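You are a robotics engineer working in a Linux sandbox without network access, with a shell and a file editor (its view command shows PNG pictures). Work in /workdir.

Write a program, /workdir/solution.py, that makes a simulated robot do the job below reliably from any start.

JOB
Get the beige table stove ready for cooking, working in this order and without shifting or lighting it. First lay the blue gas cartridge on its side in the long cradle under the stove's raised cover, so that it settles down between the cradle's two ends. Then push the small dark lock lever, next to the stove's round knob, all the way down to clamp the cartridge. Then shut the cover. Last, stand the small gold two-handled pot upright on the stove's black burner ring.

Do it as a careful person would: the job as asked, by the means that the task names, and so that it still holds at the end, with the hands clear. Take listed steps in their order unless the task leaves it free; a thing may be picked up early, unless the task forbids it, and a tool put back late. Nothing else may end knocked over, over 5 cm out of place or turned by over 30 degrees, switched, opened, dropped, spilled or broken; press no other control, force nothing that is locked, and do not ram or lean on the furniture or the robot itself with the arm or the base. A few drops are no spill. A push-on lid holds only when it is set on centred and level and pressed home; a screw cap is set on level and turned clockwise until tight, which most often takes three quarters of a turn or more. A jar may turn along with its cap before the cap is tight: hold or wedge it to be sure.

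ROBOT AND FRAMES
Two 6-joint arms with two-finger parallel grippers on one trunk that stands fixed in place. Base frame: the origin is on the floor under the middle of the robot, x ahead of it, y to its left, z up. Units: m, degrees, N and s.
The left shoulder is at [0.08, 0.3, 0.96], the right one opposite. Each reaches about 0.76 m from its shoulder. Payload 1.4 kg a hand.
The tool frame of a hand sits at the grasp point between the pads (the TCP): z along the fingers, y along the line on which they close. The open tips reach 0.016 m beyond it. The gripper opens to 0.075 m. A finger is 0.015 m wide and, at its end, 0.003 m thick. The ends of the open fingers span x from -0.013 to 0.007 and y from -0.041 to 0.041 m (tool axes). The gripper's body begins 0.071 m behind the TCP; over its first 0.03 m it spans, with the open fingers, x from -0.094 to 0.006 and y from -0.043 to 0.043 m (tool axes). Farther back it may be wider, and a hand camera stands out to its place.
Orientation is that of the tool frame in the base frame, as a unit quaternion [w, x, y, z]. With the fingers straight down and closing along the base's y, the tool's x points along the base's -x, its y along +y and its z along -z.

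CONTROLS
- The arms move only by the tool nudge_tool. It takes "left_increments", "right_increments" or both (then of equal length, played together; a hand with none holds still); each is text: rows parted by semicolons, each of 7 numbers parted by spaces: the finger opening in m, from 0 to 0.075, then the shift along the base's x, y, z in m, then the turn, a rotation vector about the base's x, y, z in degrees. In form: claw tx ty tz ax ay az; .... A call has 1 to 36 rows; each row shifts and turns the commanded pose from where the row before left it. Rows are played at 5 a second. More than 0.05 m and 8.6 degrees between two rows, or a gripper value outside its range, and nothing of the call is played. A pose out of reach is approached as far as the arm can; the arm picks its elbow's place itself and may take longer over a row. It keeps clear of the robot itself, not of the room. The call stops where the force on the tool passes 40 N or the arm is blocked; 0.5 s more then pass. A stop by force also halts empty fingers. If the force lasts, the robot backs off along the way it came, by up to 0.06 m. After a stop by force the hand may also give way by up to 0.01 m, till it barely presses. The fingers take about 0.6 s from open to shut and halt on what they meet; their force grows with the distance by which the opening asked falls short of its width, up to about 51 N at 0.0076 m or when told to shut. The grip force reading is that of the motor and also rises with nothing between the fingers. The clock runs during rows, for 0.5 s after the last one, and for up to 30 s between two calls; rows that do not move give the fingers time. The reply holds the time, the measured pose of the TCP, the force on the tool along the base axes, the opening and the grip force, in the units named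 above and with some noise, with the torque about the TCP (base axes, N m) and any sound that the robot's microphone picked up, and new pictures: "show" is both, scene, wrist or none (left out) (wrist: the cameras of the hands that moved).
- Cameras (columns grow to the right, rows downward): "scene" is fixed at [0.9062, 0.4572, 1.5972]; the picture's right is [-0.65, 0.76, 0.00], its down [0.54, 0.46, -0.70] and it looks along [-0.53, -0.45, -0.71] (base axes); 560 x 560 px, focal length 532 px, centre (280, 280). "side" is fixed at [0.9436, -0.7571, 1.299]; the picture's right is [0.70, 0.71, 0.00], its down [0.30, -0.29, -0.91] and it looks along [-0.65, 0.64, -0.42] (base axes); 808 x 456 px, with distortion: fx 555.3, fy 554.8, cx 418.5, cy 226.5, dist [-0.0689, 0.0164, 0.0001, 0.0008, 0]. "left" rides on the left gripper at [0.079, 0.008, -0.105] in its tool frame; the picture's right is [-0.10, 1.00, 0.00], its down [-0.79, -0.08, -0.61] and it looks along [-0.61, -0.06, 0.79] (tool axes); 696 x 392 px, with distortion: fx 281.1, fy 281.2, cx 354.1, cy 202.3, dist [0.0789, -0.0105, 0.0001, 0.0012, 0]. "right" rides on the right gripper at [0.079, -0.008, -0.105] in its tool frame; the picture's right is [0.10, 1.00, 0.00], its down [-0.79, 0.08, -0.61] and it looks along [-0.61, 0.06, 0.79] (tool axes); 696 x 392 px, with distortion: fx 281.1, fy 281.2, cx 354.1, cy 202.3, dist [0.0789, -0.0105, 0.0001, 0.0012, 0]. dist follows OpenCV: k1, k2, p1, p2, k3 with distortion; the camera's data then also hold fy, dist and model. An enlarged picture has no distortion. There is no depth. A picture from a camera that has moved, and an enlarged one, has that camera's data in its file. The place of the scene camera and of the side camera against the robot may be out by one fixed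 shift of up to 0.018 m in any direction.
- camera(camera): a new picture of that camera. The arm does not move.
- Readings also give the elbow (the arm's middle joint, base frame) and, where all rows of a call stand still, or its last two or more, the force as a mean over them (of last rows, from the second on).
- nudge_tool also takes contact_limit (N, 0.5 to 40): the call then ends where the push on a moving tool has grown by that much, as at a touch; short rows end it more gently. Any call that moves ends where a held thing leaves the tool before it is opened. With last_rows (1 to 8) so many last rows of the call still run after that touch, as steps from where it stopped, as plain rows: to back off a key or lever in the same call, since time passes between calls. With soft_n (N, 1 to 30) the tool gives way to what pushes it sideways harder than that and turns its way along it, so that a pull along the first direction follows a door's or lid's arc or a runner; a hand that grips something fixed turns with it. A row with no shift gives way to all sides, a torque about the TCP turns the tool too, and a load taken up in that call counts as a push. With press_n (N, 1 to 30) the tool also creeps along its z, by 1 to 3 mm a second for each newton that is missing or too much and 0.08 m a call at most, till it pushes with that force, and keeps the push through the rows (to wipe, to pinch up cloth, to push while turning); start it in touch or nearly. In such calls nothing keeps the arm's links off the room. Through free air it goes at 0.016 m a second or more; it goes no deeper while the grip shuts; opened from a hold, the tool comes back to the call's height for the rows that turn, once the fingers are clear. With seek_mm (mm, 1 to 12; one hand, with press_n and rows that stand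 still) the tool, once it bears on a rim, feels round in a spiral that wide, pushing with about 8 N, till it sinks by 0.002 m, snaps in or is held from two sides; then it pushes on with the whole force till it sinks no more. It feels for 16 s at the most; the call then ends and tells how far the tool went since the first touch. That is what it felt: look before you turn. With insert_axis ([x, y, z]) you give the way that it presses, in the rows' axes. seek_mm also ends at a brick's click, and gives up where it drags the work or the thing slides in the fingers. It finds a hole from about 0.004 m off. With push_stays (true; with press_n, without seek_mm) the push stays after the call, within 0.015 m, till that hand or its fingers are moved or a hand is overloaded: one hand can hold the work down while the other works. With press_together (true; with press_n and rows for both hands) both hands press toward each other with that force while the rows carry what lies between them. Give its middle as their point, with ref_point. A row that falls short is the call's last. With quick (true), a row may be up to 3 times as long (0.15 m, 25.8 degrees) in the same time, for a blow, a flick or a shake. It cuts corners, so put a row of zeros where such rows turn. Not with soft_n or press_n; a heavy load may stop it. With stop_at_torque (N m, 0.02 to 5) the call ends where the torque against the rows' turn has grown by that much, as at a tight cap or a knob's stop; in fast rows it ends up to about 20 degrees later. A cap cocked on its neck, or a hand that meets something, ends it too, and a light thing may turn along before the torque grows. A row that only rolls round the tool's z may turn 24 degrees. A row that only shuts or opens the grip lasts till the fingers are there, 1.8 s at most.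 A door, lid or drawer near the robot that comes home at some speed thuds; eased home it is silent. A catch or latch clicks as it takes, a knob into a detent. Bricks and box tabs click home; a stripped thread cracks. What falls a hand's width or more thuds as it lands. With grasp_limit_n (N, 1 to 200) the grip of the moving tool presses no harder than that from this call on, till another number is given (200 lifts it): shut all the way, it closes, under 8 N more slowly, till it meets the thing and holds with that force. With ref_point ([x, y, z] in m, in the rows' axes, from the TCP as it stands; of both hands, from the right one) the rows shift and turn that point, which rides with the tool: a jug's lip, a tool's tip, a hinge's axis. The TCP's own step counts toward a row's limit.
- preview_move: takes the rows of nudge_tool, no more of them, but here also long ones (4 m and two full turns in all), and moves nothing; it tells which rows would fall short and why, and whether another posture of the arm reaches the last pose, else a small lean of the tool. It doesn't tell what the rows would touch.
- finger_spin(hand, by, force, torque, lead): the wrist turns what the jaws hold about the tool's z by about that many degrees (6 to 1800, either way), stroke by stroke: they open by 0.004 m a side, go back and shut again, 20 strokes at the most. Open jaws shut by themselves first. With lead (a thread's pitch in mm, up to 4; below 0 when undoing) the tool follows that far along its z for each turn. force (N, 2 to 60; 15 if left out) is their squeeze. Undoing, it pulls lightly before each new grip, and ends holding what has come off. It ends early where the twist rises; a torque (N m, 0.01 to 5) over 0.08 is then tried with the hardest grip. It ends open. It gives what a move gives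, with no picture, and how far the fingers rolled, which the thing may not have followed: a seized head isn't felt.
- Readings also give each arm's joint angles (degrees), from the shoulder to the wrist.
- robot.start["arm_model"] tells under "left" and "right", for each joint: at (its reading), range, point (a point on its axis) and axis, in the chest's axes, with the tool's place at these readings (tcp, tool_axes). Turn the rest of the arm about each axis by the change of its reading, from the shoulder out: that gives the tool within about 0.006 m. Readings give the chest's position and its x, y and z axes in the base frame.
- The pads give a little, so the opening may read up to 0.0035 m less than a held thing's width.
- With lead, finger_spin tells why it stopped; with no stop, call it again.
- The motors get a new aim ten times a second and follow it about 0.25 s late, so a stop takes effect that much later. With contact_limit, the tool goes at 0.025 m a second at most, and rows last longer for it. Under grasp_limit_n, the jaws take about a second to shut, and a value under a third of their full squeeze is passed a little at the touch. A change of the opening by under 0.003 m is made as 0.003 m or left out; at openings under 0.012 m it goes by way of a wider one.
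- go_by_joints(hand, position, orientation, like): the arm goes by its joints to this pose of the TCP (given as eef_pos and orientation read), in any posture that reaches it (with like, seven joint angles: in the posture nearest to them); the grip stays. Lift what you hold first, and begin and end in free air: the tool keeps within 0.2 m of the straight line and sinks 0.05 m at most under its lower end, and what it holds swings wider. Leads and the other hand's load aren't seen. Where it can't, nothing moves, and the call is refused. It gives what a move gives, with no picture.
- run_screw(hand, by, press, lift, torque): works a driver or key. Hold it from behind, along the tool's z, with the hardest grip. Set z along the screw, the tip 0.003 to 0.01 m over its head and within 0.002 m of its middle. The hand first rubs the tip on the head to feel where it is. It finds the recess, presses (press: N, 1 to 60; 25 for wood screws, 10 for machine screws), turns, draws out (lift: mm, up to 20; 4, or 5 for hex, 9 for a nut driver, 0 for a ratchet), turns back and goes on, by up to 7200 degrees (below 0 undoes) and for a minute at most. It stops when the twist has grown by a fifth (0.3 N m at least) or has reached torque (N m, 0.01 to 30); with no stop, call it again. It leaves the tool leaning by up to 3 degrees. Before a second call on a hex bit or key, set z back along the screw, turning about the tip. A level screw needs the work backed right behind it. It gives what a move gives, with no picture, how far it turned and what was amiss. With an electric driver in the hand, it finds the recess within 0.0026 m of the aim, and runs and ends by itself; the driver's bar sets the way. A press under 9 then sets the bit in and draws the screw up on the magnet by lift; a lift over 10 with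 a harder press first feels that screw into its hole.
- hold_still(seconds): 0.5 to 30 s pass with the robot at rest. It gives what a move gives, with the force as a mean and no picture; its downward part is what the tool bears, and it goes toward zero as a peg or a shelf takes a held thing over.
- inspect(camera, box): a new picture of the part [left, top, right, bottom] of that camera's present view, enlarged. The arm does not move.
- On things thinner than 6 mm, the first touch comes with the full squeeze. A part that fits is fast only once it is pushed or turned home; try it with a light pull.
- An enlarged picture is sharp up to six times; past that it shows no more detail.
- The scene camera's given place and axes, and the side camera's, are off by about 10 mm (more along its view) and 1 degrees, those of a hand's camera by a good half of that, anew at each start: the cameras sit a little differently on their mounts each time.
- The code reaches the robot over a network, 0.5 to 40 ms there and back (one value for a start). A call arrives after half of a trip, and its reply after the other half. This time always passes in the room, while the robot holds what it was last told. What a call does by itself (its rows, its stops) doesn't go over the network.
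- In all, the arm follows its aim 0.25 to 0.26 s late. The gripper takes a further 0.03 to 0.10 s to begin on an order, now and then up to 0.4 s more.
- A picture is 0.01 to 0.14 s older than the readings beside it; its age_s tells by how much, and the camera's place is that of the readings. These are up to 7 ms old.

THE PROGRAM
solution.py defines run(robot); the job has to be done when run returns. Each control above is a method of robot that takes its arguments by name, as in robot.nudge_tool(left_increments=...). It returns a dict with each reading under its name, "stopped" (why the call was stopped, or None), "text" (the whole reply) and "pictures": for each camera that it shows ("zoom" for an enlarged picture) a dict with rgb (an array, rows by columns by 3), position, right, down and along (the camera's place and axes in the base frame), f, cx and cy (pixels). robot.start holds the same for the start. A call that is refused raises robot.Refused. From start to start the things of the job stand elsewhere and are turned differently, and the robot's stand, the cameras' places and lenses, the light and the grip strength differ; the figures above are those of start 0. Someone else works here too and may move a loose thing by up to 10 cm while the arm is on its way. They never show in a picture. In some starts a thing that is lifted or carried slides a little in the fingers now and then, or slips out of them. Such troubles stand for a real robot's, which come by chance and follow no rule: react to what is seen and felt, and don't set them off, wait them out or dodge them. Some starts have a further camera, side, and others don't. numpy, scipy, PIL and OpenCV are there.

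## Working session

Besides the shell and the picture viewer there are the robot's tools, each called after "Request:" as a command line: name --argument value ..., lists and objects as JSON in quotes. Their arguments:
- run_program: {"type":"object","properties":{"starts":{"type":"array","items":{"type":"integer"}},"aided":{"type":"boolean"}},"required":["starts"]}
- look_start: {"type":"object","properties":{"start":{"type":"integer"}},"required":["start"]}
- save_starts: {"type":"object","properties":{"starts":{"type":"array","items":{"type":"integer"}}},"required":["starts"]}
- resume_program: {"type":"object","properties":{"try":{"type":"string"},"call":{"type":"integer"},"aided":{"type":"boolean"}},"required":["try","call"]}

Start 0 reads:
time: 0.0
left_eef_pos: [0.3966, 0.3035, 0.8854]
left_orientation: [0.0, -0.001, 1.0, 0.003]
left_wrist_force: [0.1, -0.3, -0.1]
left_wrist_torque: [0.0, -0.02, 0.03]
left_gripper_width: 0.075
left_finger_force: 0.1
left_joint angles: [-0.4, 26.6, 0.0, 93.3, 60.1, 90.3, -0.3]
left_elbow: [0.1979, 0.301, 1.196]
right_eef_pos: [0.2927, -0.5694, 0.888]
right_orientation: [0.002, 0.002, 1.0, -0.01]
right_wrist_force: [0.3, 0.8, 0.0]
right_wrist_torque: [-0.01, -0.01, 0.0]
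right_gripper_width: 0.075
right_finger_force: 0.0
right_joint angles: [-44.0, 26.9, 0.0, 92.3, 59.9, 90.6, -43.8]
right_elbow: [0.1601, -0.397, 1.1948]
chest position: [0.0001, -0.0, 0.9598]
chest axes: [[1.0, 0.0, 0.0], [0.0, 1.0, 0.0], [0.0, 0.0, 1.0]]
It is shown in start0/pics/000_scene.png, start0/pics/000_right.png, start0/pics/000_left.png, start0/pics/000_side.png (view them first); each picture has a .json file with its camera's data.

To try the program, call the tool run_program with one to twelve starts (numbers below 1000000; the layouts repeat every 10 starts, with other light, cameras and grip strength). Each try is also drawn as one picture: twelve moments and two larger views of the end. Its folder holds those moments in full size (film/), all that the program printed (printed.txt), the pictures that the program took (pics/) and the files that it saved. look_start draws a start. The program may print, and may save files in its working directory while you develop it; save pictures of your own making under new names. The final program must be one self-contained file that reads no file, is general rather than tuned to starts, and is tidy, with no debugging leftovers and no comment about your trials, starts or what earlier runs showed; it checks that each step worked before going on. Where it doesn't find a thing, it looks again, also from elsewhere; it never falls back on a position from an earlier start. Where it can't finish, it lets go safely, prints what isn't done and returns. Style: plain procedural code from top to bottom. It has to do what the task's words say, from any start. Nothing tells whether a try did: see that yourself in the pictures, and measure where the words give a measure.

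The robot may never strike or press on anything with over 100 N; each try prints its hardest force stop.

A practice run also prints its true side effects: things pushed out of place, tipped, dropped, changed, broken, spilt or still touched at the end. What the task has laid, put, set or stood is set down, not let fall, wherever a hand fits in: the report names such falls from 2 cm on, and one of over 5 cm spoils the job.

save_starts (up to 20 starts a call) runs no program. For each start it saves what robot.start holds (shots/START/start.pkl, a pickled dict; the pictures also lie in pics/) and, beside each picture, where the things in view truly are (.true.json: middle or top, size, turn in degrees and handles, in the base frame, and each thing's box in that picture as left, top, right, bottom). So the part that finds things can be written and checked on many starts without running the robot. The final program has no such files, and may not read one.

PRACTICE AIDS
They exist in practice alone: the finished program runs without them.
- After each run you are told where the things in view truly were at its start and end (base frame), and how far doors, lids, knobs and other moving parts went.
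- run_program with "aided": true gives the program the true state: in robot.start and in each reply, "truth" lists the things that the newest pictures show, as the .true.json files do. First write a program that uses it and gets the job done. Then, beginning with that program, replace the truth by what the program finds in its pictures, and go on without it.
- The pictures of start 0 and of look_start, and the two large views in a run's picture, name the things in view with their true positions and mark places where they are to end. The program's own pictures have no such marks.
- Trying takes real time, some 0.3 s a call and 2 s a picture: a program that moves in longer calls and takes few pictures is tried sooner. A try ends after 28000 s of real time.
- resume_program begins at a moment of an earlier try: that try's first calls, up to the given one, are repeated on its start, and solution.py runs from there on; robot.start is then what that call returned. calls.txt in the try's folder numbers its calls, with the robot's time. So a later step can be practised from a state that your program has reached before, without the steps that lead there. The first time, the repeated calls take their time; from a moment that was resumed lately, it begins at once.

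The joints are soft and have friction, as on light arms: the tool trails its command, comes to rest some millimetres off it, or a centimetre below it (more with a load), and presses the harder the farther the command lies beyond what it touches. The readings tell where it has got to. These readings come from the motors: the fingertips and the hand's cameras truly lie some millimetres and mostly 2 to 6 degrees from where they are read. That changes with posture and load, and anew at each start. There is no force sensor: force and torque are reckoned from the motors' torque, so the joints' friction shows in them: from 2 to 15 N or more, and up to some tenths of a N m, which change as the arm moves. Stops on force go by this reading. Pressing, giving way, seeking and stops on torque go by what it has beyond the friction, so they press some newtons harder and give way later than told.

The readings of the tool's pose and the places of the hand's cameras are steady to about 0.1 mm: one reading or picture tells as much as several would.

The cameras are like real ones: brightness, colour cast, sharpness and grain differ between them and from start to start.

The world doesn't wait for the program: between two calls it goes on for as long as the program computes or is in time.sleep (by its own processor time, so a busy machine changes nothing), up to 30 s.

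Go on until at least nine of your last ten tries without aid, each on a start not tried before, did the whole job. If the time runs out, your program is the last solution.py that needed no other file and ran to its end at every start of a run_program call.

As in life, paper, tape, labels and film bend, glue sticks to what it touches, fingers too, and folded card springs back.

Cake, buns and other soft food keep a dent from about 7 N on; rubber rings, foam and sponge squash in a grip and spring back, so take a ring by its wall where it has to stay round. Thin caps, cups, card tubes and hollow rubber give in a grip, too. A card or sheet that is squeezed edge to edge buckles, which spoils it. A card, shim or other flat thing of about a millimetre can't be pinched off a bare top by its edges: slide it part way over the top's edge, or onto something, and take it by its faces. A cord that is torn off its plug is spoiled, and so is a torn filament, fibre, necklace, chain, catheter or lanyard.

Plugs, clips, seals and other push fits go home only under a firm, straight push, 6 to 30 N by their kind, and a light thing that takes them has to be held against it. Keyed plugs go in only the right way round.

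```bash
cd /workdir; ls -laR . | head -50; cat start0/pics/*.json; nproc; free -g; python3 -c "import cv2, scipy, numpy; print(cv2.__version__, scipy.__version__, numpy.__version__)"
```

```text
.:
total 16
drwxr-xr-x  4 agent agent 4096 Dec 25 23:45 .
drwxr-xr-x 22 root  root  4096 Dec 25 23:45 ..
drwxr-xr-x  2 agent agent 4096 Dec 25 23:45 pics
drwxr-xr-x  3 agent agent 4096 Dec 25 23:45 start0

./pics:
total 8
drwxr-xr-x 2 agent agent 4096 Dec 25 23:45 .
drwxr-xr-x 4 agent agent 4096 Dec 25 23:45 ..

./start0:
total 12
drwxr-xr-x 3 agent agent 4096 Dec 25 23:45 .
drwxr-xr-x 4 agent agent 4096 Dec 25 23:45 ..
drwxr-xr-x 2 agent agent 4096 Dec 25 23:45 pics

./start0/pics:
total 1812
drwxr-xr-x 2 agent agent   4096 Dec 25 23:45 .
drwxr-xr-x 3 agent agent   4096 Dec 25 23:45 ..
-rw-r--r-- 1 agent agent    276 Jan  1  1970 000_left.json
-rw-r--r-- 1 agent agent 316556 Jan  1  1970 000_left.png
-rw-r--r-- 1 agent agent    277 Jan  1  1970 000_right.json
-rw-r--r-- 1 agent agent 374715 Jan  1  1970 000_right.png
-rw-r--r-- 1 agent agent    198 Jan  1  1970 000_scene.json
-rw-r--r-- 1 agent agent 528874 Jan  1  1970 000_scene.png
-rw-r--r-- 1 agent agent    275 Jan  1  1970 000_side.json
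-rw-r--r-- 1 agent agent 601598 Jan  1  1970 000_side.png
{"position": [0.3185, 0.3108, 0.9899], "right": [0.0976, 0.9953, 0.0063], "down": [0.7871, -0.081, 0.6116], "along": [0.6091, -0.0547, -0.7912], "f": 281.1, "cx": 354.1, "cy": 202.3, "fy": 281.2, "dist": [0.0789, -0.0105, 0.0001, 0.0012, 0], "model": "radial", "age_s": 0.031}{"position": [0.2131, -0.5746, 0.9934], "right": [-0.0924, 0.9956, -0.0186], "down": [0.785, 0.0843, 0.6137], "along": [0.6126, 0.0421, -0.7893], "f": 281.1, "cx": 354.1, "cy": 202.3, "fy": 281.2, "dist": [0.0789, -0.0105, 0.0001, 0.0012, 0], "model": "radial", "age_s": 0.023}{"position": [0.9062, 0.4572, 1.5972], "right": [-0.6481, 0.7615, 0.0], "down": [0.5444, 0.4633, -0.6993], "along": [-0.5326, -0.4532, -0.7148], "f": 532.3, "cx": 280.0, "cy": 280.0, "age_s": 0.075}{"position": [0.9436, -0.7571, 1.299], "right": [0.7034, 0.7108, 0.0], "down": [0.2975, -0.2944, -0.9082], "along": [-0.6456, 0.6388, -0.4186], "f": 555.3, "cx": 418.5, "cy": 226.5, "fy": 554.8, "dist": [-0.0689, 0.0164, 0.0001, 0.0008, 0], "model": "radial", "age_s": 0.036}2
               total        used        free      shared  buff/cache   available
Mem:               3           0           3           0           0           3
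Swap:              0           0           0
4.12.0 1.16.1 2.3.5
```

View /workdir/start0/pics/000_scene.png

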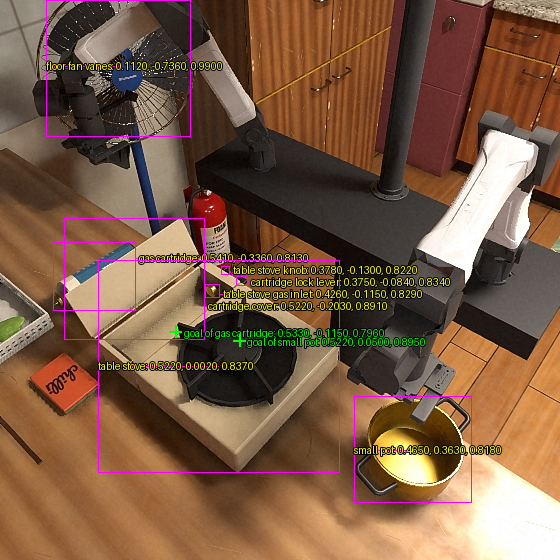

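View /workdir/start0/pics/000_side.png

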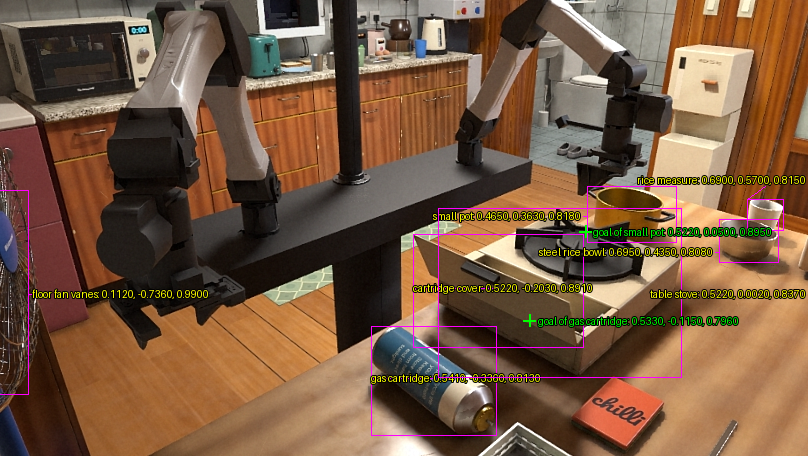

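View /workdir/start0/pics/000_left.png

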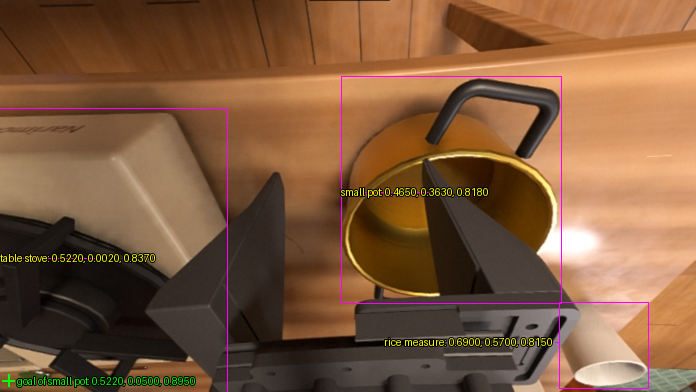

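View /workdir/start0/pics/000_right.png

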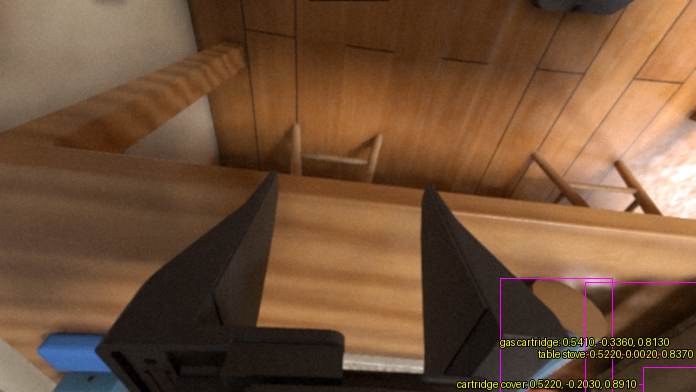

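Request:
save_starts --starts '[0,1,2,3,4,5,6,7,8,9,10,11,12,13,14,15,16,17,18,19]'

```text
shots/0: start.pkl, pics/000_scene.true.json, pics/000_right.true.json, pics/000_left.true.json, pics/000_side.true.json
shots/1: start.pkl, pics/000_scene.true.json, pics/000_right.true.json, pics/000_left.true.json, pics/000_side.true.json
shots/2: start.pkl, pics/000_scene.true.json, pics/000_right.true.json, pics/000_left.true.json, pics/000_side.true.json
shots/3: start.pkl, pics/000_scene.true.json, pics/000_right.true.json, pics/000_left.true.json, pics/000_side.true.json
shots/4: start.pkl, pics/000_scene.true.json, pics/000_right.true.json, pics/000_left.true.json, pics/000_side.true.json
shots/5: start.pkl, pics/000_scene.true.json, pics/000_right.true.json, pics/000_left.true.json, pics/000_side.true.json
shots/6: start.pkl, pics/000_scene.true.json, pics/000_right.true.json, pics/000_left.true.json, pics/000_side.true.json
shots/7: start.pkl, pics/000_scene.true.json, pics/000_right.true.json, pics/000_left.true.json, pics/000_side.true.json
shots/8: start.pkl, pics/000_scene.true.json, pics/000_right.true.json, pics/000_left.true.json, pics/000_side.true.json
shots/9: start.pkl, pics/000_scene.true.json, pics/000_right.true.json, pics/000_left.true.json, pics/000_side.true.json
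shots/10: start.pkl, pics/000_scene.true.json, pics/000_right.true.json, pics/000_left.true.json, pics/000_side.true.json
shots/11: start.pkl, pics/000_scene.true.json, pics/000_right.true.json, pics/000_left.true.json, pics/000_side.true.json
shots/12: start.pkl, pics/000_scene.true.json, pics/000_right.true.json, pics/000_left.true.json, pics/000_side.true.json
shots/13: start.pkl, pics/000_scene.true.json, pics/000_right.true.json, pics/000_left.true.json, pics/000_side.true.json
shots/14: start.pkl, pics/000_scene.true.json, pics/000_right.true.json, pics/000_left.true.json, pics/000_side.true.json
shots/15: start.pkl, pics/000_scene.true.json, pics/000_right.true.json, pics/000_left.true.json, pics/000_side.true.json
shots/16: start.pkl, pics/000_scene.true.json, pics/000_right.true.json, pics/000_left.true.json, pics/000_side.true.json
shots/17: start.pkl, pics/000_scene.true.json, pics/000_right.true.json, pics/000_left.true.json, pics/000_side.true.json
shots/18: start.pkl, pics/000_scene.true.json, pics/000_right.true.json, pics/000_left.true.json, pics/000_side.true.json
shots/19: start.pkl, pics/000_scene.true.json, pics/000_right.true.json, pics/000_left.true.json, pics/000_side.true.json
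```

```bash
cd /workdir; ls shots/0 shots/0/pics; cat shots/0/pics/000_scene.true.json; echo; cat shots/0/pics/000_side.true.json; echo; python3 -c "
import pickle
d=pickle.load(open('shots/0/start.pkl','rb'))
for k,v in d.items():
    if k=='pictures':
        for c,p in v.items(): print(c,{a:(b if a!='rgb' else b.shape) for a,b in p.items()})
    else: print(k,repr(v))
"
```

```text
shots/0:
pics
start.pkl

shots/0/pics:
000_left.json
000_left.png
000_left.true.json
000_right.json
000_right.png
000_right.true.json
000_scene.json
000_scene.png
000_scene.true.json
000_side.json
000_side.png
000_side.true.json
{"time_s": 0.0, "things": [{"name": "gas cartridge", "centre": [0.541, -0.336, 0.813], "size": [0.066, 0.186, 0.066], "yaw": 86.0, "tilt": 0, "foot_top_z": [0.78, 0.846], "box": [53, 242, 135, 310]}, {"name": "cartridge bay", "top": [0.533, -0.115, 0.796], "size": [0.084, 0.21], "yaw": -90.0}, {"name": "cartridge lock lever", "centre": [0.375, -0.084, 0.834], "handles": [[0.372, -0.084, 0.834]], "moves": "slides", "axis": [0.0, 0.0, -1.0], "now": 0.0, "shut_open": [0.0, 0.028], "box": [236, 276, 247, 285]}, {"name": "cartridge cover", "centre": [0.522, -0.203, 0.891], "handles": [[0.522, -0.23, 0.924]], "moves": "turns", "axis": [1.0, 0.0, 0.0], "pivot": [0.522, -0.169, 0.855], "now": 115.0, "shut_open": [0.0, 115.0], "box": [64, 218, 204, 339]}, {"name": "small pot", "centre": [0.465, 0.363, 0.818], "size": [0.215, 0.14, 0.075], "yaw": -13.0, "tilt": 0, "foot_top_z": [0.78, 0.855], "handles": [[0.368, 0.386, 0.846], [0.562, 0.34, 0.846]], "box": [354, 396, 471, 502]}, {"name": "table stove ring", "top": [0.522, 0.05, 0.895], "size": [0.2, 0.2], "yaw": -90.0}, {"name": "floor fan vanes", "centre": [0.112, -0.736, 0.99], "moves": "turns", "axis": [-0.34, -0.94, 0.0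], "pivot": [0.103, -0.761, 0.99], "now": 0.0, "shut_open": [0.0, 180.0], "box": [46, 0, 190, 136]}, {"name": "table stove", "centre": [0.522, 0.002, 0.837], "size": [0.335, 0.27, 0.115], "yaw": -90.0, "tilt": 0, "foot_top_z": [0.78, 0.895], "box": [98, 260, 339, 472]}, {"name": "steel rice bowl", "centre": [0.695, 0.435, 0.808], "size": [0.106, 0.101, 0.055], "yaw": -90.0, "tilt": 0, "foot_top_z": [0.78, 0.835]}, {"name": "rice measure", "centre": [0.69, 0.57, 0.815], "size": [0.066, 0.063, 0.07], "yaw": -90.0, "tilt": 0, "foot_top_z": [0.78, 0.85]}, {"name": "table stove gas inlet", "centre": [0.426, -0.115, 0.829], "moves": "slides", "axis": [-1.0, 0.0, 0.0], "now": -0.0, "shut_open": [0.0, 0.009], "box": [205, 284, 219, 297]}, {"name": "table stove knob", "centre": [0.378, -0.13, 0.822], "handles": [[0.372, -0.13, 0.822]], "moves": "turns", "axis": [1.0, 0.0, 0.0], "pivot": [0.387, -0.13, 0.822], "now": 0.0, "shut_open": [0.0, 150.0], "box": [221, 266, 229, 274]}]}
{"time_s": 0.0, "things": [{"name": "gas cartridge", "centre": [0.541, -0.336, 0.813], "size": [0.066, 0.186, 0.066], "yaw": 86.0, "tilt": 0, "foot_top_z": [0.78, 0.846], "box": [371, 326, 496, 435]}, {"name": "cartridge bay", "top": [0.533, -0.115, 0.796], "size": [0.084, 0.21], "yaw": -90.0}, {"name": "cartridge lock lever", "centre": [0.375, -0.084, 0.834], "handles": [[0.372, -0.084, 0.834]], "moves": "slides", "axis": [0.0, 0.0, -1.0], "now": 0.0, "shut_open": [0.0, 0.028]}, {"name": "cartridge cover", "centre": [0.522, -0.203, 0.891], "handles": [[0.522, -0.23, 0.924]], "moves": "turns", "axis": [1.0, 0.0, 0.0], "pivot": [0.522, -0.169, 0.855], "now": 115.0, "shut_open": [0.0, 115.0], "box": [413, 234, 583, 347]}, {"name": "small pot", "centre": [0.465, 0.363, 0.818], "size": [0.215, 0.14, 0.075], "yaw":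 -13.0, "tilt": 0, "foot_top_z": [0.78, 0.855], "handles": [[0.368, 0.386, 0.846], [0.562, 0.34, 0.846]], "box": [587, 186, 676, 242]}, {"name": "table stove ring", "top": [0.522, 0.05, 0.895], "size": [0.2, 0.2], "yaw": -90.0}, {"name": "floor fan vanes", "centre": [0.112, -0.736, 0.99], "moves": "turns", "axis": [-0.34, -0.94, 0.0], "pivot": [0.103, -0.761, 0.99], "now": 0.0, "shut_open": [0.0, 180.0], "box": [-7, 190, 28, 394]}, {"name": "table stove", "centre": [0.522, 0.002, 0.837], "size": [0.335, 0.27, 0.115], "yaw": -90.0, "tilt": 0, "foot_top_z": [0.78, 0.895], "box": [438, 208, 681, 377]}, {"name": "steel rice bowl", "centre": [0.695, 0.435, 0.808], "size": [0.106, 0.101, 0.055], "yaw": -90.0, "tilt": 0, "foot_top_z": [0.78, 0.835], "box": [719, 219, 778, 262]}, {"name": "rice measure", "centre": [0.69, 0.57, 0.815], "size": [0.066, 0.063, 0.07], "yaw": -90.0, "tilt": 0, "foot_top_z": [0.78, 0.85], "box": [747, 199, 783, 230]}, {"name": "table stove gas inlet", "centre": [0.426, -0.115, 0.829], "moves": "slides", "axis": [-1.0, 0.0, 0.0], "now": -0.0, "shut_open": [0.0, 0.009]}, {"name": "table stove knob", "centre": [0.378, -0.13, 0.822], "handles": [[0.372, -0.13, 0.822]], "moves": "turns", "axis": [1.0, 0.0, 0.0], "pivot": [0.387, -0.13, 0.822], "now": 0.0, "shut_open": [0.0, 150.0]}]}
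stopped None
text 'time: 0.0\nleft_eef_pos: [0.3966, 0.3035, 0.8854]\nleft_orientation: [0.0, -0.001, 1.0, 0.003]\nleft_wrist_force: [0.1, -0.3, -0.1]\nleft_wrist_torque: [0.0, -0.02, 0.03]\nleft_gripper_width: 0.075\nleft_finger_force: 0.1\nleft_joint angles: [-0.4, 26.6, 0.0, 93.3, 60.1, 90.3, -0.3]\nleft_elbow: [0.1979, 0.301, 1.196]\nright_eef_pos: [0.2927, -0.5694, 0.888]\nright_orientation: [0.002, 0.002, 1.0, -0.01]\nright_wrist_force: [0.3, 0.8, 0.0]\nright_wrist_torque: [-0.01, -0.01, 0.0]\nright_gripper_width: 0.075\nright_finger_force: 0.0\nright_joint angles: [-44.0, 26.9, 0.0, 92.3, 59.9, 90.6, -43.8]\nright_elbow: [0.1601, -0.397, 1.1948]\nchest position: [0.0001, -0.0, 0.9598]\nchest axes: [[1.0, 0.0, 0.0], [0.0, 1.0, 0.0], [0.0, 0.0, 1.0]]'
time 0.0
left_eef_pos [0.3966, 0.3035, 0.8854]
left_orientation [0.0, -0.001, 1.0, 0.003]
left_wrist_force [0.1, -0.3, -0.1]
left_wrist_torque [0.0, -0.02, 0.03]
left_gripper_width 0.075
left_finger_force 0.1
left_joint angles [-0.4, 26.6, 0.0, 93.3, 60.1, 90.3, -0.3]
left_elbow [0.1979, 0.301, 1.196]
right_eef_pos [0.2927, -0.5694, 0.888]
right_orientation [0.002, 0.002, 1.0, -0.01]
right_wrist_force [0.3, 0.8, 0.0]
right_wrist_torque [-0.01, -0.01, 0.0]
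right_gripper_width 0.075
right_finger_force 0.0
right_joint angles [-44.0, 26.9, 0.0, 92.3, 59.9, 90.6, -43.8]
right_elbow [0.1601, -0.397, 1.1948]
chest position [0.0001, -0.0, 0.9598]
chest axes [[1.0, 0.0, 0.0], [0.0, 1.0, 0.0], [0.0, 0.0, 1.0]]
scene {'position': array([0.9062, 0.4572, 1.5972]), 'right': array([-0.6481,  0.7615,  0.    ]), 'down': array([ 0.5444,  0.4633, -0.6993]), 'along': array([-0.5326, -0.4532, -0.7148]), 'f': 532.3, 'cx': 280.0, 'cy': 280.0, 'age_s': 0.075, 'rgb': (560, 560, 3)}
right {'position': array([ 0.2131, -0.5746,  0.9934]), 'right': array([-0.0924,  0.9956, -0.0186]), 'down': array([0.785 , 0.0843, 0.6137]), 'along': array([ 0.6126,  0.0421, -0.7893]), 'f': 281.1, 'cx': 354.1, 'cy': 202.3, 'fy': 281.2, 'dist': array([ 0.0789, -0.0105,  0.0001,  0.0012,  0.    ]), 'model': 'radial', 'age_s': 0.023, 'rgb': (392, 696, 3)}
left {'position': array([0.3185, 0.3108, 0.9899]), 'right': array([0.0976, 0.9953, 0.0063]), 'down': array([ 0.7871, -0.081 ,  0.6116]), 'along': array([ 0.6091, -0.0547, -0.7912]), 'f': 281.1, 'cx': 354.1, 'cy': 202.3, 'fy': 281.2, 'dist': array([ 0.0789, -0.0105,  0.0001,  0.0012,  0.    ]), 'model': 'radial', 'age_s': 0.031, 'rgb': (392, 696, 3)}
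side {'position': array([ 0.9436, -0.7571,  1.299 ]), 'right': array([0.7034, 0.7108, 0.    ]), 'down': array([ 0.2975, -0.2944, -0.9082]), 'along': array([-0.6456,  0.6388, -0.4186]), 'f': 555.3, 'cx': 418.5, 'cy': 226.5, 'fy': 554.8, 'dist': array([-0.0689,  0.0164,  0.0001,  0.0008,  0.    ]), 'model': 'radial', 'age_s': 0.036, 'rgb': (456, 808, 3)}
arm_model {'left': {'at': [-0.39, 26.65, 0.0, 93.27, 60.1, 90.32, -0.32], 'range': [[-148.0, 173.0], [-88.0, 118.0], [0.0, 0.0], [2.0, 175.0], [-88.0, 88.0], [2.0, 178.0], [-118.0, 118.0]], 'point': [[0.06, 0.3, -0.0409], [0.08, 0.3001, 0.0], [0.08, 0.3001, 0.0], [0.1984, 0.3009, 0.236], [0.4407, 0.3026, 0.1657], [0.4801, 0.3029, 0.0917], [0.4406, 0.3028, 0.0564]], 'axis': [[0.0, 0.0, -1.0], [-0.0069, 1.0, 0.0], [0.0, 0.0, 0.0], [-0.0069, 1.0, 0.0], [-0.0069, 1.0, 0.0], [1.0, 0.0069, -0.0004], [0.0004, -0.0057, 1.0]], 'slides': [False, False, False, False, False, False, False], 'tcp': [0.3966, 0.3035, -0.0745], 'tool_axes': [[-1.0, -0.0013, 0.0004], [-0.0013, 1.0, 0.0057], [-0.0004, 0.0057, -1.0]]}, 'right': {'at': [-43.99, 26.89, 0.0, 92.28, 59.93, 90.65, -43.79], 'range': [[-148.0, 173.0], [-88.0, 118.0], [0.0, 0.0], [2.0, 175.0], [-88.0, 88.0], [2.0, 178.0], [-118.0, 118.0]], 'point': [[0.06, -0.3, -0.0409], [0.0744, -0.3139, 0.0], [0.0744, -0.3139, 0.0], [0.1603, -0.3968, 0.2355], [0.3353, -0.5657, 0.1684], [0.3645, -0.5939, 0.0951], [0.3362, -0.5672, 0.0591]], 'axis': [[0.0, 0.0, 1.0], [0.6945, 0.7195, 0.0], [0.0, 0.0, 0.0], [0.6945, 0.7195, 0.0], [0.6945, 0.7195, 0.0], [-0.7194, 0.6944, -0.0157], [0.0035, -0.019, -0.9998]], 'slides': [False, False, False, False, False, False, False], 'tcp': [0.2927, -0.5695, -0.072], 'tool_axes': [[-1.0, 0.0036, -0.0036], [0.0036, 0.9998, -0.019], [0.0035, -0.019, -0.9998]]}}
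```

```bash
cd /workdir; cat > tab.py <<'E'
import json,glob,pickle,sys,numpy as np
for s in range(20):
    T={}
    for f in glob.glob(f'shots/{s}/pics/*.true.json'):
        for t in json.load(open(f))['things']: T[t['name']]=t
    d=pickle.load(open(f'shots/{s}/start.pkl','rb'))
    print('==',s,[k for k in ('scene','side','left','right') if k in d], 'L',d['left_eef_pos'],'R',d['right_eef_pos'],'chest',d['chest position'], 'scene',d['scene']['position'], d['scene']['f'])
    for n,t in T.items():
        if n in('gas cartridge','small pot','table stove','cartridge bay','table stove ring','cartridge lock lever','cartridge cover','table stove knob','table stove gas inlet'):
            print('   ',n,{k:v for k,v in t.items() if k not in('name','box','moves','tilt')})
        else: print('      other',n,t.get('centre'),t.get('size'))
E
python3 tab.py | head -150
```

```text
Traceback (most recent call last):
  File "/workdir/tab.py", line 7, in <module>
    print('==',s,[k for k in ('scene','side','left','right') if k in d], 'L',d['left_eef_pos'],'R',d['right_eef_pos'],'chest',d['chest position'], 'scene',d['scene']['position'], d['scene']['f'])
                                                                                                                                                           ~^^^^^^^^^
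KeyError: 'scene'
```

```bash
cd /workdir; cat > mont.py <<'E'
import pickle,numpy as np,cv2
ims=[]
for s in range(12):
    d=pickle.load(open(f'shots/{s}/start.pkl','rb'))
    im=d['scene']['rgb'].copy(); im=cv2.resize(im,(560,560)); cv2.putText(im,str(s),(10,30),0,1,(0,255,0),2); ims.append(im)
for k in range(2):
    m=np.vstack([np.hstack(ims[k*6+i*3:k*6+i*3+3]) for i in range(2)])
    cv2.imwrite(f'm{k}.png',m[...,::-1])
E
python3 mont.py
```

```text
Traceback (most recent call last):
  File "/workdir/mont.py", line 5, in <module>
    im=d['scene']['rgb'].copy(); im=cv2.resize(im,(560,560)); cv2.putText(im,str(s),(10,30),0,1,(0,255,0),2); ims.append(im)
       ~^^^^^^^^^
KeyError: 'scene'
```

```bash
cd /workdir; sed -i "s/d\['scene'\]/d['pictures']['scene']/g; s/if k in d\]/if k in d['pictures']]/" tab.py mont.py; python3 tab.py | head -170; python3 mont.py
```

```text
== 0 ['scene', 'side', 'left', 'right'] L [0.3966, 0.3035, 0.8854] R [0.2927, -0.5694, 0.888] chest [0.0001, -0.0, 0.9598] scene [0.9062 0.4572 1.5972] 532.3
    gas cartridge {'centre': [0.541, -0.336, 0.813], 'size': [0.066, 0.186, 0.066], 'yaw': 86.0, 'foot_top_z': [0.78, 0.846]}
    cartridge bay {'top': [0.533, -0.115, 0.796], 'size': [0.084, 0.21], 'yaw': -90.0}
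    cartridge lock lever {'centre': [0.375, -0.084, 0.834], 'handles': [[0.372, -0.084, 0.834]], 'axis': [0.0, 0.0, -1.0], 'now': 0.0, 'shut_open': [0.0, 0.028]}
    cartridge cover {'centre': [0.522, -0.203, 0.891], 'handles': [[0.522, -0.23, 0.924]], 'axis': [1.0, 0.0, 0.0], 'pivot': [0.522, -0.169, 0.855], 'now': 115.0, 'shut_open': [0.0, 115.0]}
    small pot {'centre': [0.465, 0.363, 0.818], 'size': [0.215, 0.14, 0.075], 'yaw': -13.0, 'foot_top_z': [0.78, 0.855], 'handles': [[0.368, 0.386, 0.846], [0.562, 0.34, 0.846]]}
    table stove ring {'top': [0.522, 0.05, 0.895], 'size': [0.2, 0.2], 'yaw': -90.0}
      other floor fan vanes [0.112, -0.736, 0.99] None
    table stove {'centre': [0.522, 0.002, 0.837], 'size': [0.335, 0.27, 0.115], 'yaw': -90.0, 'foot_top_z': [0.78, 0.895]}
      other steel rice bowl [0.695, 0.435, 0.808] [0.106, 0.101, 0.055]
      other rice measure [0.69, 0.57, 0.815] [0.066, 0.063, 0.07]
    table stove gas inlet {'centre': [0.426, -0.115, 0.829], 'axis': [-1.0, 0.0, 0.0], 'now': -0.0, 'shut_open': [0.0, 0.009]}
    table stove knob {'centre': [0.378, -0.13, 0.822], 'handles': [[0.372, -0.13, 0.822]], 'axis': [1.0, 0.0, 0.0], 'pivot': [0.387, -0.13, 0.822], 'now': 0.0, 'shut_open': [0.0, 150.0]}
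== 1 ['scene', 'side', 'left', 'right'] L [0.3968, 0.2981, 0.8852] R [0.3979, -0.2994, 0.8843] chest [-0.0001, 0.0001, 0.9601] scene [0.9037 0.2898 1.6369] 525.3
    gas cartridge {'centre': [0.452, -0.247, 0.813], 'size': [0.066, 0.186, 0.066], 'yaw': -101.0, 'foot_top_z': [0.78, 0.846]}
    cartridge bay {'top': [0.433, -0.065, 0.796], 'size': [0.084, 0.21], 'yaw': -90.0}
    cartridge lock lever {'centre': [0.275, -0.034, 0.834], 'handles': [[0.272, -0.034, 0.834]], 'axis': [0.0, 0.0, -1.0], 'now': 0.0, 'shut_open': [0.0, 0.028]}
    cartridge cover {'centre': [0.422, -0.153, 0.891], 'handles': [[0.422, -0.18, 0.924]], 'axis': [1.0, 0.0, 0.0], 'pivot': [0.422, -0.119, 0.855], 'now': 115.0, 'shut_open': [0.0, 115.0]}
    small pot {'centre': [0.396, 0.389, 0.818], 'size': [0.215, 0.14, 0.075], 'yaw': -15.0, 'foot_top_z': [0.78, 0.855], 'handles': [[0.299, 0.415, 0.846], [0.493, 0.363, 0.846]]}
    table stove ring {'top': [0.422, 0.1, 0.895], 'size': [0.2, 0.2], 'yaw': -90.0}
    table stove {'centre': [0.422, 0.052, 0.837], 'size': [0.335, 0.27, 0.115], 'yaw': -90.0, 'foot_top_z': [0.78, 0.895]}
    table stove gas inlet {'centre': [0.326, -0.065, 0.829], 'axis': [-1.0, 0.0, 0.0], 'now': -0.0, 'shut_open': [0.0, 0.009]}
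      other lettuce leaf [0.64, -0.33, 0.79] [0.095, 0.07, 0.016]
      other basket [0.64, -0.385, 0.8] [0.22, 0.15, 0.04]
      other cartridge clamp plate [0.544, -0.065, 0.825] None
      other steel rice bowl [0.595, 0.485, 0.808] [0.106, 0.101, 0.055]
      other chilli pouch [0.63, -0.14, 0.79] [0.075, 0.11, 0.007]
      other kelp pouch [0.63, -0.14, 0.783] [0.075, 0.11, 0.007]
      other long spoon [0.745, -0.148, 0.783] [0.21, 0.038, 0.006]
      other rice cooker cook key [0.697, 0.53, 0.842] None
== 2 ['scene', 'side', 'left', 'right'] L [0.3968, 0.2996, 0.8866] R [0.2878, -0.5751, 0.8902] chest [-0.0001, -0.0, 0.9598] scene [ 0.9218 -0.3418  1.6808] 639.8
    gas cartridge {'centre': [0.5, -0.33, 0.813], 'size': [0.066, 0.186, 0.066], 'yaw': 125.0, 'foot_top_z': [0.78, 0.846]}
    cartridge bay {'top': [0.483, -0.115, 0.796], 'size': [0.084, 0.21], 'yaw': -90.0}
    cartridge lock lever {'centre': [0.325, -0.084, 0.834], 'handles': [[0.322, -0.084, 0.834]], 'axis': [0.0, 0.0, -1.0], 'now': 0.0, 'shut_open': [0.0, 0.028]}
    cartridge cover {'centre': [0.472, -0.203, 0.891], 'handles': [[0.472, -0.23, 0.924]], 'axis': [1.0, 0.0, 0.0], 'pivot': [0.472, -0.169, 0.855], 'now': 115.0, 'shut_open': [0.0, 115.0]}
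    small pot {'centre': [0.449, 0.32, 0.818], 'size': [0.215, 0.14, 0.075], 'yaw': -116.0, 'foot_top_z': [0.78, 0.855], 'handles': [[0.492, 0.41, 0.846], [0.406, 0.23, 0.846]]}
    table stove ring {'top': [0.472, 0.05, 0.895], 'size': [0.2, 0.2], 'yaw': -90.0}
    table stove {'centre': [0.472, 0.002, 0.837], 'size': [0.335, 0.27, 0.115], 'yaw': -90.0, 'foot_top_z': [0.78, 0.895]}
      other steel rice bowl [0.645, 0.435, 0.808] [0.106, 0.101, 0.055]
      other rice measure [0.64, 0.57, 0.815] [0.066, 0.063, 0.07]
      other rice cooker cook key [0.747, 0.48, 0.842] None
      other egg [0.696, -0.684, 0.803] [0.056, 0.043, 0.042]
      other lettuce leaf [0.691, -0.485, 0.787] [0.095, 0.07, 0.016]
    table stove gas inlet {'centre': [0.376, -0.115, 0.829], 'axis': [-1.0, 0.0, 0.0], 'now': -0.0, 'shut_open': [0.0, 0.009]}
      other egg tray [0.69, -0.69, 0.791] [0.165, 0.075, 0.022]
      other basket [0.69, -0.435, 0.8] [0.22, 0.15, 0.04]
== 3 ['scene', 'side', 'left', 'right'] L [0.3993, 0.2995, 0.8854] R [0.3012, -0.5617, 0.8867] chest [0.0001, -0.0, 0.9602] scene [ 0.824  -0.6613  1.5839] 672.2
    gas cartridge {'centre': [0.525, -0.275, 0.813], 'size': [0.066, 0.186, 0.066], 'yaw': -48.0, 'foot_top_z': [0.78, 0.846]}
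    cartridge bay {'top': [0.533, -0.115, 0.796], 'size': [0.084, 0.21], 'yaw': -90.0}
    cartridge lock lever {'centre': [0.375, -0.084, 0.834], 'handles': [[0.372, -0.084, 0.834]], 'axis': [0.0, 0.0, -1.0], 'now': 0.0, 'shut_open': [0.0, 0.028]}
    cartridge cover {'centre': [0.522, -0.203, 0.891], 'handles': [[0.522, -0.23, 0.924]], 'axis': [1.0, 0.0, 0.0], 'pivot': [0.522, -0.169, 0.855], 'now': 115.0, 'shut_open': [0.0, 115.0]}
    small pot {'centre': [0.489, 0.442, 0.818], 'size': [0.215, 0.14, 0.075], 'yaw': 159.0, 'foot_top_z': [0.78, 0.855], 'handles': [[0.582, 0.406, 0.846], [0.396, 0.478, 0.846]]}
    table stove ring {'top': [0.522, 0.05, 0.895], 'size': [0.2, 0.2], 'yaw': -90.0}
    table stove {'centre': [0.522, 0.002, 0.837], 'size': [0.335, 0.27, 0.115], 'yaw': -90.0, 'foot_top_z': [0.78, 0.895]}
      other steel rice bowl [0.695, 0.435, 0.808] [0.106, 0.101, 0.055]
      other rice measure [0.69, 0.57, 0.815] [0.066, 0.063, 0.07]
    table stove gas inlet {'centre': [0.426, -0.115, 0.829], 'axis': [-1.0, 0.0, 0.0], 'now': -0.0, 'shut_open': [0.0, 0.009]}
    table stove knob {'centre': [0.378, -0.13, 0.822], 'handles': [[0.372, -0.13, 0.822]], 'axis': [1.0, 0.0, 0.0], 'pivot': [0.387, -0.13, 0.822], 'now': 0.0, 'shut_open': [0.0, 150.0]}
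      other rice cooker cook key [0.797, 0.48, 0.842] None
      other lettuce leaf [0.741, -0.485, 0.787] [0.095, 0.07, 0.016]
== 4 ['scene', 'side', 'left', 'right'] L [0.3943, 0.2981, 0.8866] R [0.397, -0.2997, 0.8846] chest [0.0001, -0.0001, 0.9598] scene [ 0.9237 -0.0286  1.7332] 605.8
    gas cartridge {'centre': [0.559, -0.223, 0.813], 'size': [0.066, 0.186, 0.066], 'yaw': 49.0, 'foot_top_z': [0.78, 0.846]}
    cartridge bay {'top': [0.533, -0.065, 0.796], 'size': [0.084, 0.21], 'yaw': -90.0}
    cartridge lock lever {'centre': [0.375, -0.034, 0.834], 'handles': [[0.372, -0.034, 0.834]], 'axis': [0.0, 0.0, -1.0], 'now': 0.0, 'shut_open': [0.0, 0.028]}
    cartridge cover {'centre': [0.522, -0.153, 0.891], 'handles': [[0.522, -0.18, 0.924]], 'axis': [1.0, 0.0, 0.0], 'pivot': [0.522, -0.119, 0.855], 'now': 115.0, 'shut_open': [0.0, 115.0]}
    small pot {'centre': [0.516, 0.417, 0.818], 'size': [0.215, 0.14, 0.075], 'yaw': -3.0, 'foot_top_z': [0.78, 0.855], 'handles': [[0.416, 0.423, 0.846], [0.616, 0.411, 0.846]]}
    table stove ring {'top': [0.522, 0.1, 0.895], 'size': [0.2, 0.2], 'yaw': -90.0}
    table stove knob {'centre': [0.378, -0.08, 0.822], 'handles': [[0.372, -0.08, 0.822]], 'axis': [1.0, 0.0, 0.0], 'pivot': [0.387, -0.08, 0.822], 'now': 0.0, 'shut_open': [0.0, 150.0]}
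    table stove gas inlet {'centre': [0.426, -0.065, 0.829], 'axis': [-1.0, 0.0, 0.0], 'now': -0.0, 'shut_open': [0.0, 0.009]}
    table stove {'centre': [0.522, 0.052, 0.837], 'size': [0.335, 0.27, 0.115], 'yaw': -90.0, 'foot_top_z': [0.78, 0.895]}
      other cartridge clamp plate [0.644, -0.065, 0.825] None
      other lettuce leaf [0.741, -0.435, 0.787] [0.095, 0.07, 0.016]
      other steel rice bowl [0.695, 0.485, 0.808] [0.106, 0.101, 0.055]
      other basket [0.74, -0.385, 0.8] [0.22, 0.15, 0.04]
      other chilli pouch [0.73, -0.14, 0.79] [0.075, 0.11, 0.007]
      other kelp pouch [0.73, -0.14, 0.783] [0.075, 0.11, 0.007]
== 5 ['scene', 'side', 'left', 'right'] L [0.3977, 0.2998, 0.8861] R [0.2936, -0.5674, 0.8881] chest [0.0, -0.0001, 0.9601] scene [ 0.3393 -0.2619  1.9197] 679.5
    gas cartridge {'centre': [0.503, -0.29, 0.813], 'size': [0.066, 0.186, 0.066], 'yaw': -130.0, 'foot_top_z': [0.78, 0.846]}
    cartridge bay {'top': [0.533, -0.115, 0.796], 'size': [0.084, 0.21], 'yaw': -90.0}
    cartridge lock lever {'centre': [0.375, -0.084, 0.834], 'handles': [[0.372, -0.084, 0.834]], 'axis': [0.0, 0.0, -1.0], 'now': 0.0, 'shut_open': [0.0, 0.028]}
    cartridge cover {'centre': [0.522, -0.203, 0.891], 'handles': [[0.522, -0.23, 0.924]], 'axis': [1.0, 0.0, 0.0], 'pivot': [0.522, -0.169, 0.855], 'now': 115.0, 'shut_open': [0.0, 115.0]}
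    small pot {'centre': [0.459, 0.349, 0.818], 'size': [0.215, 0.14, 0.075], 'yaw': 163.0, 'foot_top_z': [0.78, 0.855], 'handles': [[0.555, 0.32, 0.846], [0.363, 0.378, 0.846]]}
    table stove ring {'top': [0.522, 0.05, 0.895], 'size': [0.2, 0.2], 'yaw': -90.0}
      other floor fan vanes [0.112, -0.736, 0.99] None
    table stove {'centre': [0.522, 0.002, 0.837], 'size': [0.335, 0.27, 0.115], 'yaw': -90.0, 'foot_top_z': [0.78, 0.895]}
      other steel rice bowl [0.695, 0.435, 0.808] [0.106, 0.101, 0.055]
      other rice measure [0.69, 0.57, 0.815] [0.066, 0.063, 0.07]
    table stove gas inlet {'centre': [0.426, -0.115, 0.829], 'axis': [-1.0, 0.0, 0.0], 'now': -0.0, 'shut_open': [0.0, 0.009]}
    table stove knob {'centre': [0.378, -0.13, 0.822], 'handles': [[0.372, -0.13, 0.822]], 'axis': [1.0, 0.0, 0.0], 'pivot': [0.387, -0.13, 0.822], 'now': 0.0, 'shut_open': [0.0, 150.0]}
      other rice cooker cook key [0.797, 0.48, 0.842] None
== 6 ['scene', 'side', 'left', 'right'] L [0.3979, 0.2973, 0.8867] R [0.3951, -0.303, 0.8856] chest [-0.0, -0.0001, 0.96] scene [ 0.9228 -0.1876  1.6698] 580.6
    gas cartridge {'centre': [0.492, -0.264, 0.813], 'size': [0.066, 0.186, 0.066], 'yaw': -102.0, 'foot_top_z': [0.78, 0.846]}
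    cartridge bay {'top': [0.483, -0.115, 0.796], 'size': [0.084, 0.21], 'yaw': -90.0}
    cartridge lock lever {'centre': [0.325, -0.084, 0.834], 'handles': [[0.322, -0.084, 0.834]], 'axis': [0.0, 0.0, -1.0], 'now': 0.0, 'shut_open': [0.0, 0.028]}
    cartridge cover {'centre': [0.472, -0.203, 0.891], 'handles': [[0.472, -0.23, 0.924]], 'axis': [1.0, 0.0, 0.0], 'pivot': [0.472, -0.169, 0.855], 'now': 115.0, 'shut_open': [0.0, 115.0]}
    small pot {'centre': [0.44, 0.447, 0.818], 'size': [0.215, 0.14, 0.075], 'yaw': 81.0, 'foot_top_z': [0.78, 0.855], 'handles': [[0.423, 0.348, 0.846], [0.457, 0.546, 0.846]]}
    table stove ring {'top': [0.472, 0.05, 0.895], 'size': [0.2, 0.2], 'yaw': -90.0}
    table stove knob {'centre': [0.328, -0.13, 0.822], 'handles': [[0.322, -0.13, 0.822]], 'axis': [1.0, 0.0, 0.0], 'pivot': [0.337, -0.13, 0.822], 'now': 0.0, 'shut_open': [0.0, 150.0]}
    table stove gas inlet {'centre': [0.376, -0.115, 0.829], 'axis': [-1.0, 0.0, 0.0], 'now': -0.0, 'shut_open': [0.0, 0.009]}
    table stove {'centre': [0.472, 0.002, 0.837], 'size': [0.335, 0.27, 0.115], 'yaw': -90.0, 'foot_top_z': [0.78, 0.895]}
      other cartridge clamp plate [0.594, -0.115, 0.825] None
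      other steel rice bowl [0.645, 0.435, 0.808] [0.106, 0.101, 0.055]
      other lettuce leaf [0.69, -0.38, 0.79] [0.095, 0.07, 0.016]
      other chilli pouch [0.68, -0.19, 0.79] [0.075, 0.11, 0.007]
      other kelp pouch [0.68, -0.19, 0.783] [0.075, 0.11, 0.007]
      other basket [0.69, -0.435, 0.8] [0.22, 0.15, 0.04]
      other rice measure [0.64, 0.57, 0.815] [0.066, 0.063, 0.07]
== 7 ['scene', 'side', 'left', 'right'] L [0.3942, 0.3008, 0.8905] R [0.3989, -0.3006, 0.8861] chest [0.0001, 0.0001, 0.9601] scene [ 0.9586 -0.0174  1.666 ] 672.6
    gas cartridge {'centre': [0.471, -0.29, 0.813], 'size': [0.066, 0.186, 0.066], 'yaw': 125.0, 'foot_top_z': [0.78, 0.846]}
    cartridge bay {'top': [0.483, -0.115, 0.796], 'size': [0.084, 0.21], 'yaw': -90.0}
    cartridge lock lever {'centre': [0.325, -0.084, 0.834], 'handles': [[0.322, -0.084, 0.834]], 'axis': [0.0, 0.0, -1.0], 'now': 0.0, 'shut_open': [0.0, 0.028]}
    cartridge cover {'centre': [0.472, -0.203, 0.891], 'handles': [[0.472, -0.23, 0.924]], 'axis': [1.0, 0.0, 0.0], 'pivot': [0.472, -0.169, 0.855], 'now': 115.0, 'shut_open': [0.0, 115.0]}
    small pot {'centre': [0.384, 0.359, 0.818], 'size': [0.215, 0.14, 0.075], 'yaw': 91.0, 'foot_top_z': [0.78, 0.855], 'handles': [[0.385, 0.259, 0.846], [0.383, 0.459, 0.846]]}
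    table stove ring {'top': [0.472, 0.05, 0.895], 'size': [0.2, 0.2], 'yaw': -90.0}
    table stove knob {'centre': [0.328, -0.13, 0.822], 'handles': [[0.322, -0.13, 0.822]], 'axis': [1.0, 0.0, 0.0], 'pivot': [0.337, -0.13, 0.822], 'now': 0.0, 'shut_open': [0.0, 150.0]}
    table stove gas inlet {'centre': [0.376, -0.115, 0.829], 'axis': [-1.0, 0.0, 0.0], 'now': -0.0, 'shut_open': [0.0, 0.009]}
      other cartridge clamp plate [0.594, -0.115, 0.825] None
    table stove {'centre': [0.472, 0.002, 0.837], 'size': [0.335, 0.27, 0.115], 'yaw': -90.0, 'foot_top_z': [0.78, 0.895]}
      other steel rice bowl [0.645, 0.435, 0.808] [0.106, 0.101, 0.055]
      other lettuce leaf [0.691, -0.485, 0.787] [0.095, 0.07, 0.016]
      other chilli pouch [0.68, -0.19, 0.79] [0.075, 0.11, 0.007]
      other kelp pouch [0.68, -0.19, 0.783] [0.075, 0.11, 0.007]
      other basket [0.69, -0.435, 0.8] [0.22, 0.15, 0.04]
== 8 ['scene', 'side', 'left', 'right'] L [0.3978, 0.3006, 0.8861] R [0.2943, -0.566, 0.8874] chest [0.0, -0.0, 0.9601] scene [0.5964 0.7769 2.1053] 676.5
    gas cartridge {'centre': [0.485, -0.345, 0.813], 'size': [0.066, 0.186, 0.066], 'yaw': -174.0, 'foot_top_z': [0.78, 0.846]}
    cartridge bay {'top': [0.483, -0.115, 0.796], 'size': [0.084, 0.21], 'yaw': -90.0}
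    cartridge lock lever {'centre': [0.325, -0.084, 0.834], 'handles': [[0.322, -0.084, 0.834]], 'axis': [0.0, 0.0, -1.0], 'now': 0.0, 'shut_open': [0.0, 0.028]}
    cartridge cover {'centre': [0.472, -0.203, 0.891], 'handles': [[0.472, -0.23, 0.924]], 'axis': [1.0, 0.0, 0.0], 'pivot': [0.472, -0.169, 0.855], 'now': 115.0, 'shut_open': [0.0, 115.0]}
    small pot {'centre': [0.394, 0.486, 0.818], 'size': [0.215, 0.14, 0.075], 'yaw': -81.0, 'foot_top_z': [0.78, 0.855], 'handles': [[0.378, 0.585, 0.846], [0.41, 0.387, 0.846]]}
    table stove ring {'top': [0.472, 0.05, 0.895], 'size': [0.2, 0.2], 'yaw': -90.0}
    table stove {'centre': [0.472, 0.002, 0.837], 'size': [0.335, 0.27, 0.115], 'yaw': -90.0, 'foot_top_z': [0.78, 0.895]}
      other steel rice bowl [0.645, 0.435, 0.808] [0.106, 0.101, 0.055]
      other floor fan vanes [0.062, -0.736, 0.99] None
      other rice measure [0.64, 0.57, 0.815] [0.066, 0.063, 0.07]
      other rice cooker cook key [0.747, 0.48, 0.842] None
      other egg [0.696, -0.684, 0.803] [0.056, 0.043, 0.042]
      other lettuce leaf [0.691, -0.485, 0.787] [0.095, 0.07, 0.016]
    table stove gas inlet {'centre': [0.376, -0.115, 0.829], 'axis': [-1.0, 0.0, 0.0], 'now': -0.0, 'shut_open': [0.0, 0.009]}
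      other egg tray [0.69, -0.69, 0.791] [0.165, 0.075, 0.022]
== 9 ['scene', 'side', 'left', 'right'] L [0.3981, 0.3008, 0.8864] R [0.3971, -0.3029, 0.8855] chest [-0.0, -0.0001, 0.9599] scene [ 0.8985 -0.1588  1.6721] 650.0
    gas cartridge {'centre': [0.434, -0.301, 0.813], 'size': [0.066, 0.186, 0.066], 'yaw': -136.0, 'foot_top_z': [0.78, 0.846]}
    cartridge bay {'top': [0.483, -0.115, 0.796], 'size': [0.084, 0.21], 'yaw': -90.0}
    cartridge lock lever {'centre': [0.325, -0.084, 0.834], 'handles': [[0.322, -0.084, 0.834]], 'axis': [0.0, 0.0, -1.0], 'now': 0.0, 'shut_open': [0.0, 0.028]}
    cartridge cover {'centre': [0.472, -0.203, 0.891], 'handles': [[0.472, -0.23, 0.924]], 'axis': [1.0, 0.0, 0.0], 'pivot': [0.472, -0.169, 0.855], 'now': 115.0, 'shut_open': [0.0, 115.0]}
    small pot {'centre': [0.415, 0.331, 0.818], 'size': [0.215, 0.14, 0.075], 'yaw': -147.0, 'foot_top_z': [0.78, 0.855], 'handles': [[0.499, 0.386, 0.846], [0.331, 0.276, 0.846]]}
    table stove ring {'top': [0.472, 0.05, 0.895], 'size': [0.2, 0.2], 'yaw': -90.0}
    table stove knob {'centre': [0.328, -0.13, 0.822], 'handles': [[0.322, -0.13, 0.822]], 'axis': [1.0, 0.0, 0.0], 'pivot': [0.337, -0.13, 0.822], 'now': 0.0, 'shut_open': [0.0, 150.0]}
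    table stove gas inlet {'centre': [0.376, -0.115, 0.829], 'axis': [-1.0, 0.0, 0.0], 'now': -0.0, 'shut_open': [0.0, 0.009]}
      other cartridge clamp plate [0.594, -0.115, 0.825] None
    table stove {'centre': [0.472, 0.002, 0.837], 'size': [0.335, 0.27, 0.115], 'yaw': -90.0, 'foot_top_z': [0.78, 0.895]}
      other steel rice bowl [0.645, 0.435, 0.808] [0.106, 0.101, 0.055]
      other lettuce leaf [0.691, -0.485, 0.787] [0.095, 0.07, 0.016]
      other chilli pouch [0.68, -0.19, 0.79] [0.075, 0.11, 0.007]
      other kelp pouch [0.68, -0.19, 0.783] [0.075, 0.11, 0.007]
      other basket [0.69, -0.435, 0.8] [0.22, 0.15, 0.04]
== 10 ['scene', 'side', 'left', 'right'] L [0.3972, 0.3003, 0.8863] R [0.2928, -0.5695, 0.8881] chest [0.0001, 0.0, 0.96] scene [ 0.993  -0.4046  1.6317] 660.7
    gas cartridge {'centre': [0.541, -0.336, 0.813], 'size': [0.066, 0.186, 0.066], 'yaw': 86.0, 'foot_top_z': [0.78, 0.846]}
    cartridge bay {'top': [0.533, -0.115, 0.796], 'size': [0.084, 0.21], 'yaw': -90.0}
    cartridge lock lever {'centre': [0.375, -0.084, 0.834], 'handles': [[0.372, -0.084, 0.834]], 'axis': [0.0, 0.0, -1.0], 'now': 0.0, 'shut_open': [0.0, 0.028]}
    cartridge cover {'centre': [0.522, -0.203, 0.891], 'handles': [[0.522, -0.23, 0.924]], 'axis': [1.0, 0.0, 0.0], 'pivot': [0.522, -0.169, 0.855], 'now': 115.0, 'shut_open': [0.0, 115.0]}
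    small pot {'centre': [0.465, 0.363, 0.818], 'size': [0.215, 0.14, 0.075], 'yaw': -13.0, 'foot_top_z': [0.78, 0.855], 'handles': [[0.368, 0.386, 0.846], [0.562, 0.34, 0.846]]}
    table stove ring {'top': [0.522, 0.05, 0.895], 'size': [0.2, 0.2], 'yaw': -90.0}
      other floor fan vanes [0.112, -0.736, 0.99] None
    table stove {'centre': [0.522, 0.002, 0.837], 'size': [0.335, 0.27, 0.115], 'yaw': -90.0, 'foot_top_z': [0.78, 0.895]}
      other steel rice bowl [0.695, 0.435, 0.808] [0.106, 0.101, 0.055]
      other rice measure [0.69, 0.57, 0.815] [0.066, 0.063, 0.07]
    table stove gas inlet {'centre': [0.426, -0.115, 0.829], 'axis': [-1.0, 0.0, 0.0], 'now': -0.0, 'shut_open': [0.0, 0.009]}
    table stove knob {'centre': [0.378, -0.13, 0.822], 'handles': [[0.372, -0.13, 0.822]], 'axis': [1.0, 0.0, 0.0], 'pivot': [0.387, -0.13, 0.822], 'now': 0.0, 'shut_open': [0.0, 150.0]}
      other rice cooker cook key [0.797, 0.48, 0.842] None
== 11 ['scene', 'side', 'left', 'right'] L [0.3973, 0.3028, 0.8851] R [0.3979, -0.2995, 0.8841] chest [0.0001, -0.0, 0.9599] scene [0.9381 0.2903 1.6017] 519.7Traceback (most recent call last):
  File "/workdir/tab.py", line 11, in <module>
    else: print('      other',n,t.get('centre'),t.get('size'))
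          ~~~~~^^^^^^^^^^^^^^^^^^^^^^^^^^^^^^^^^^^^^^^^^^^^^^^
BrokenPipeError: [Errno 32] Broken pipe
```

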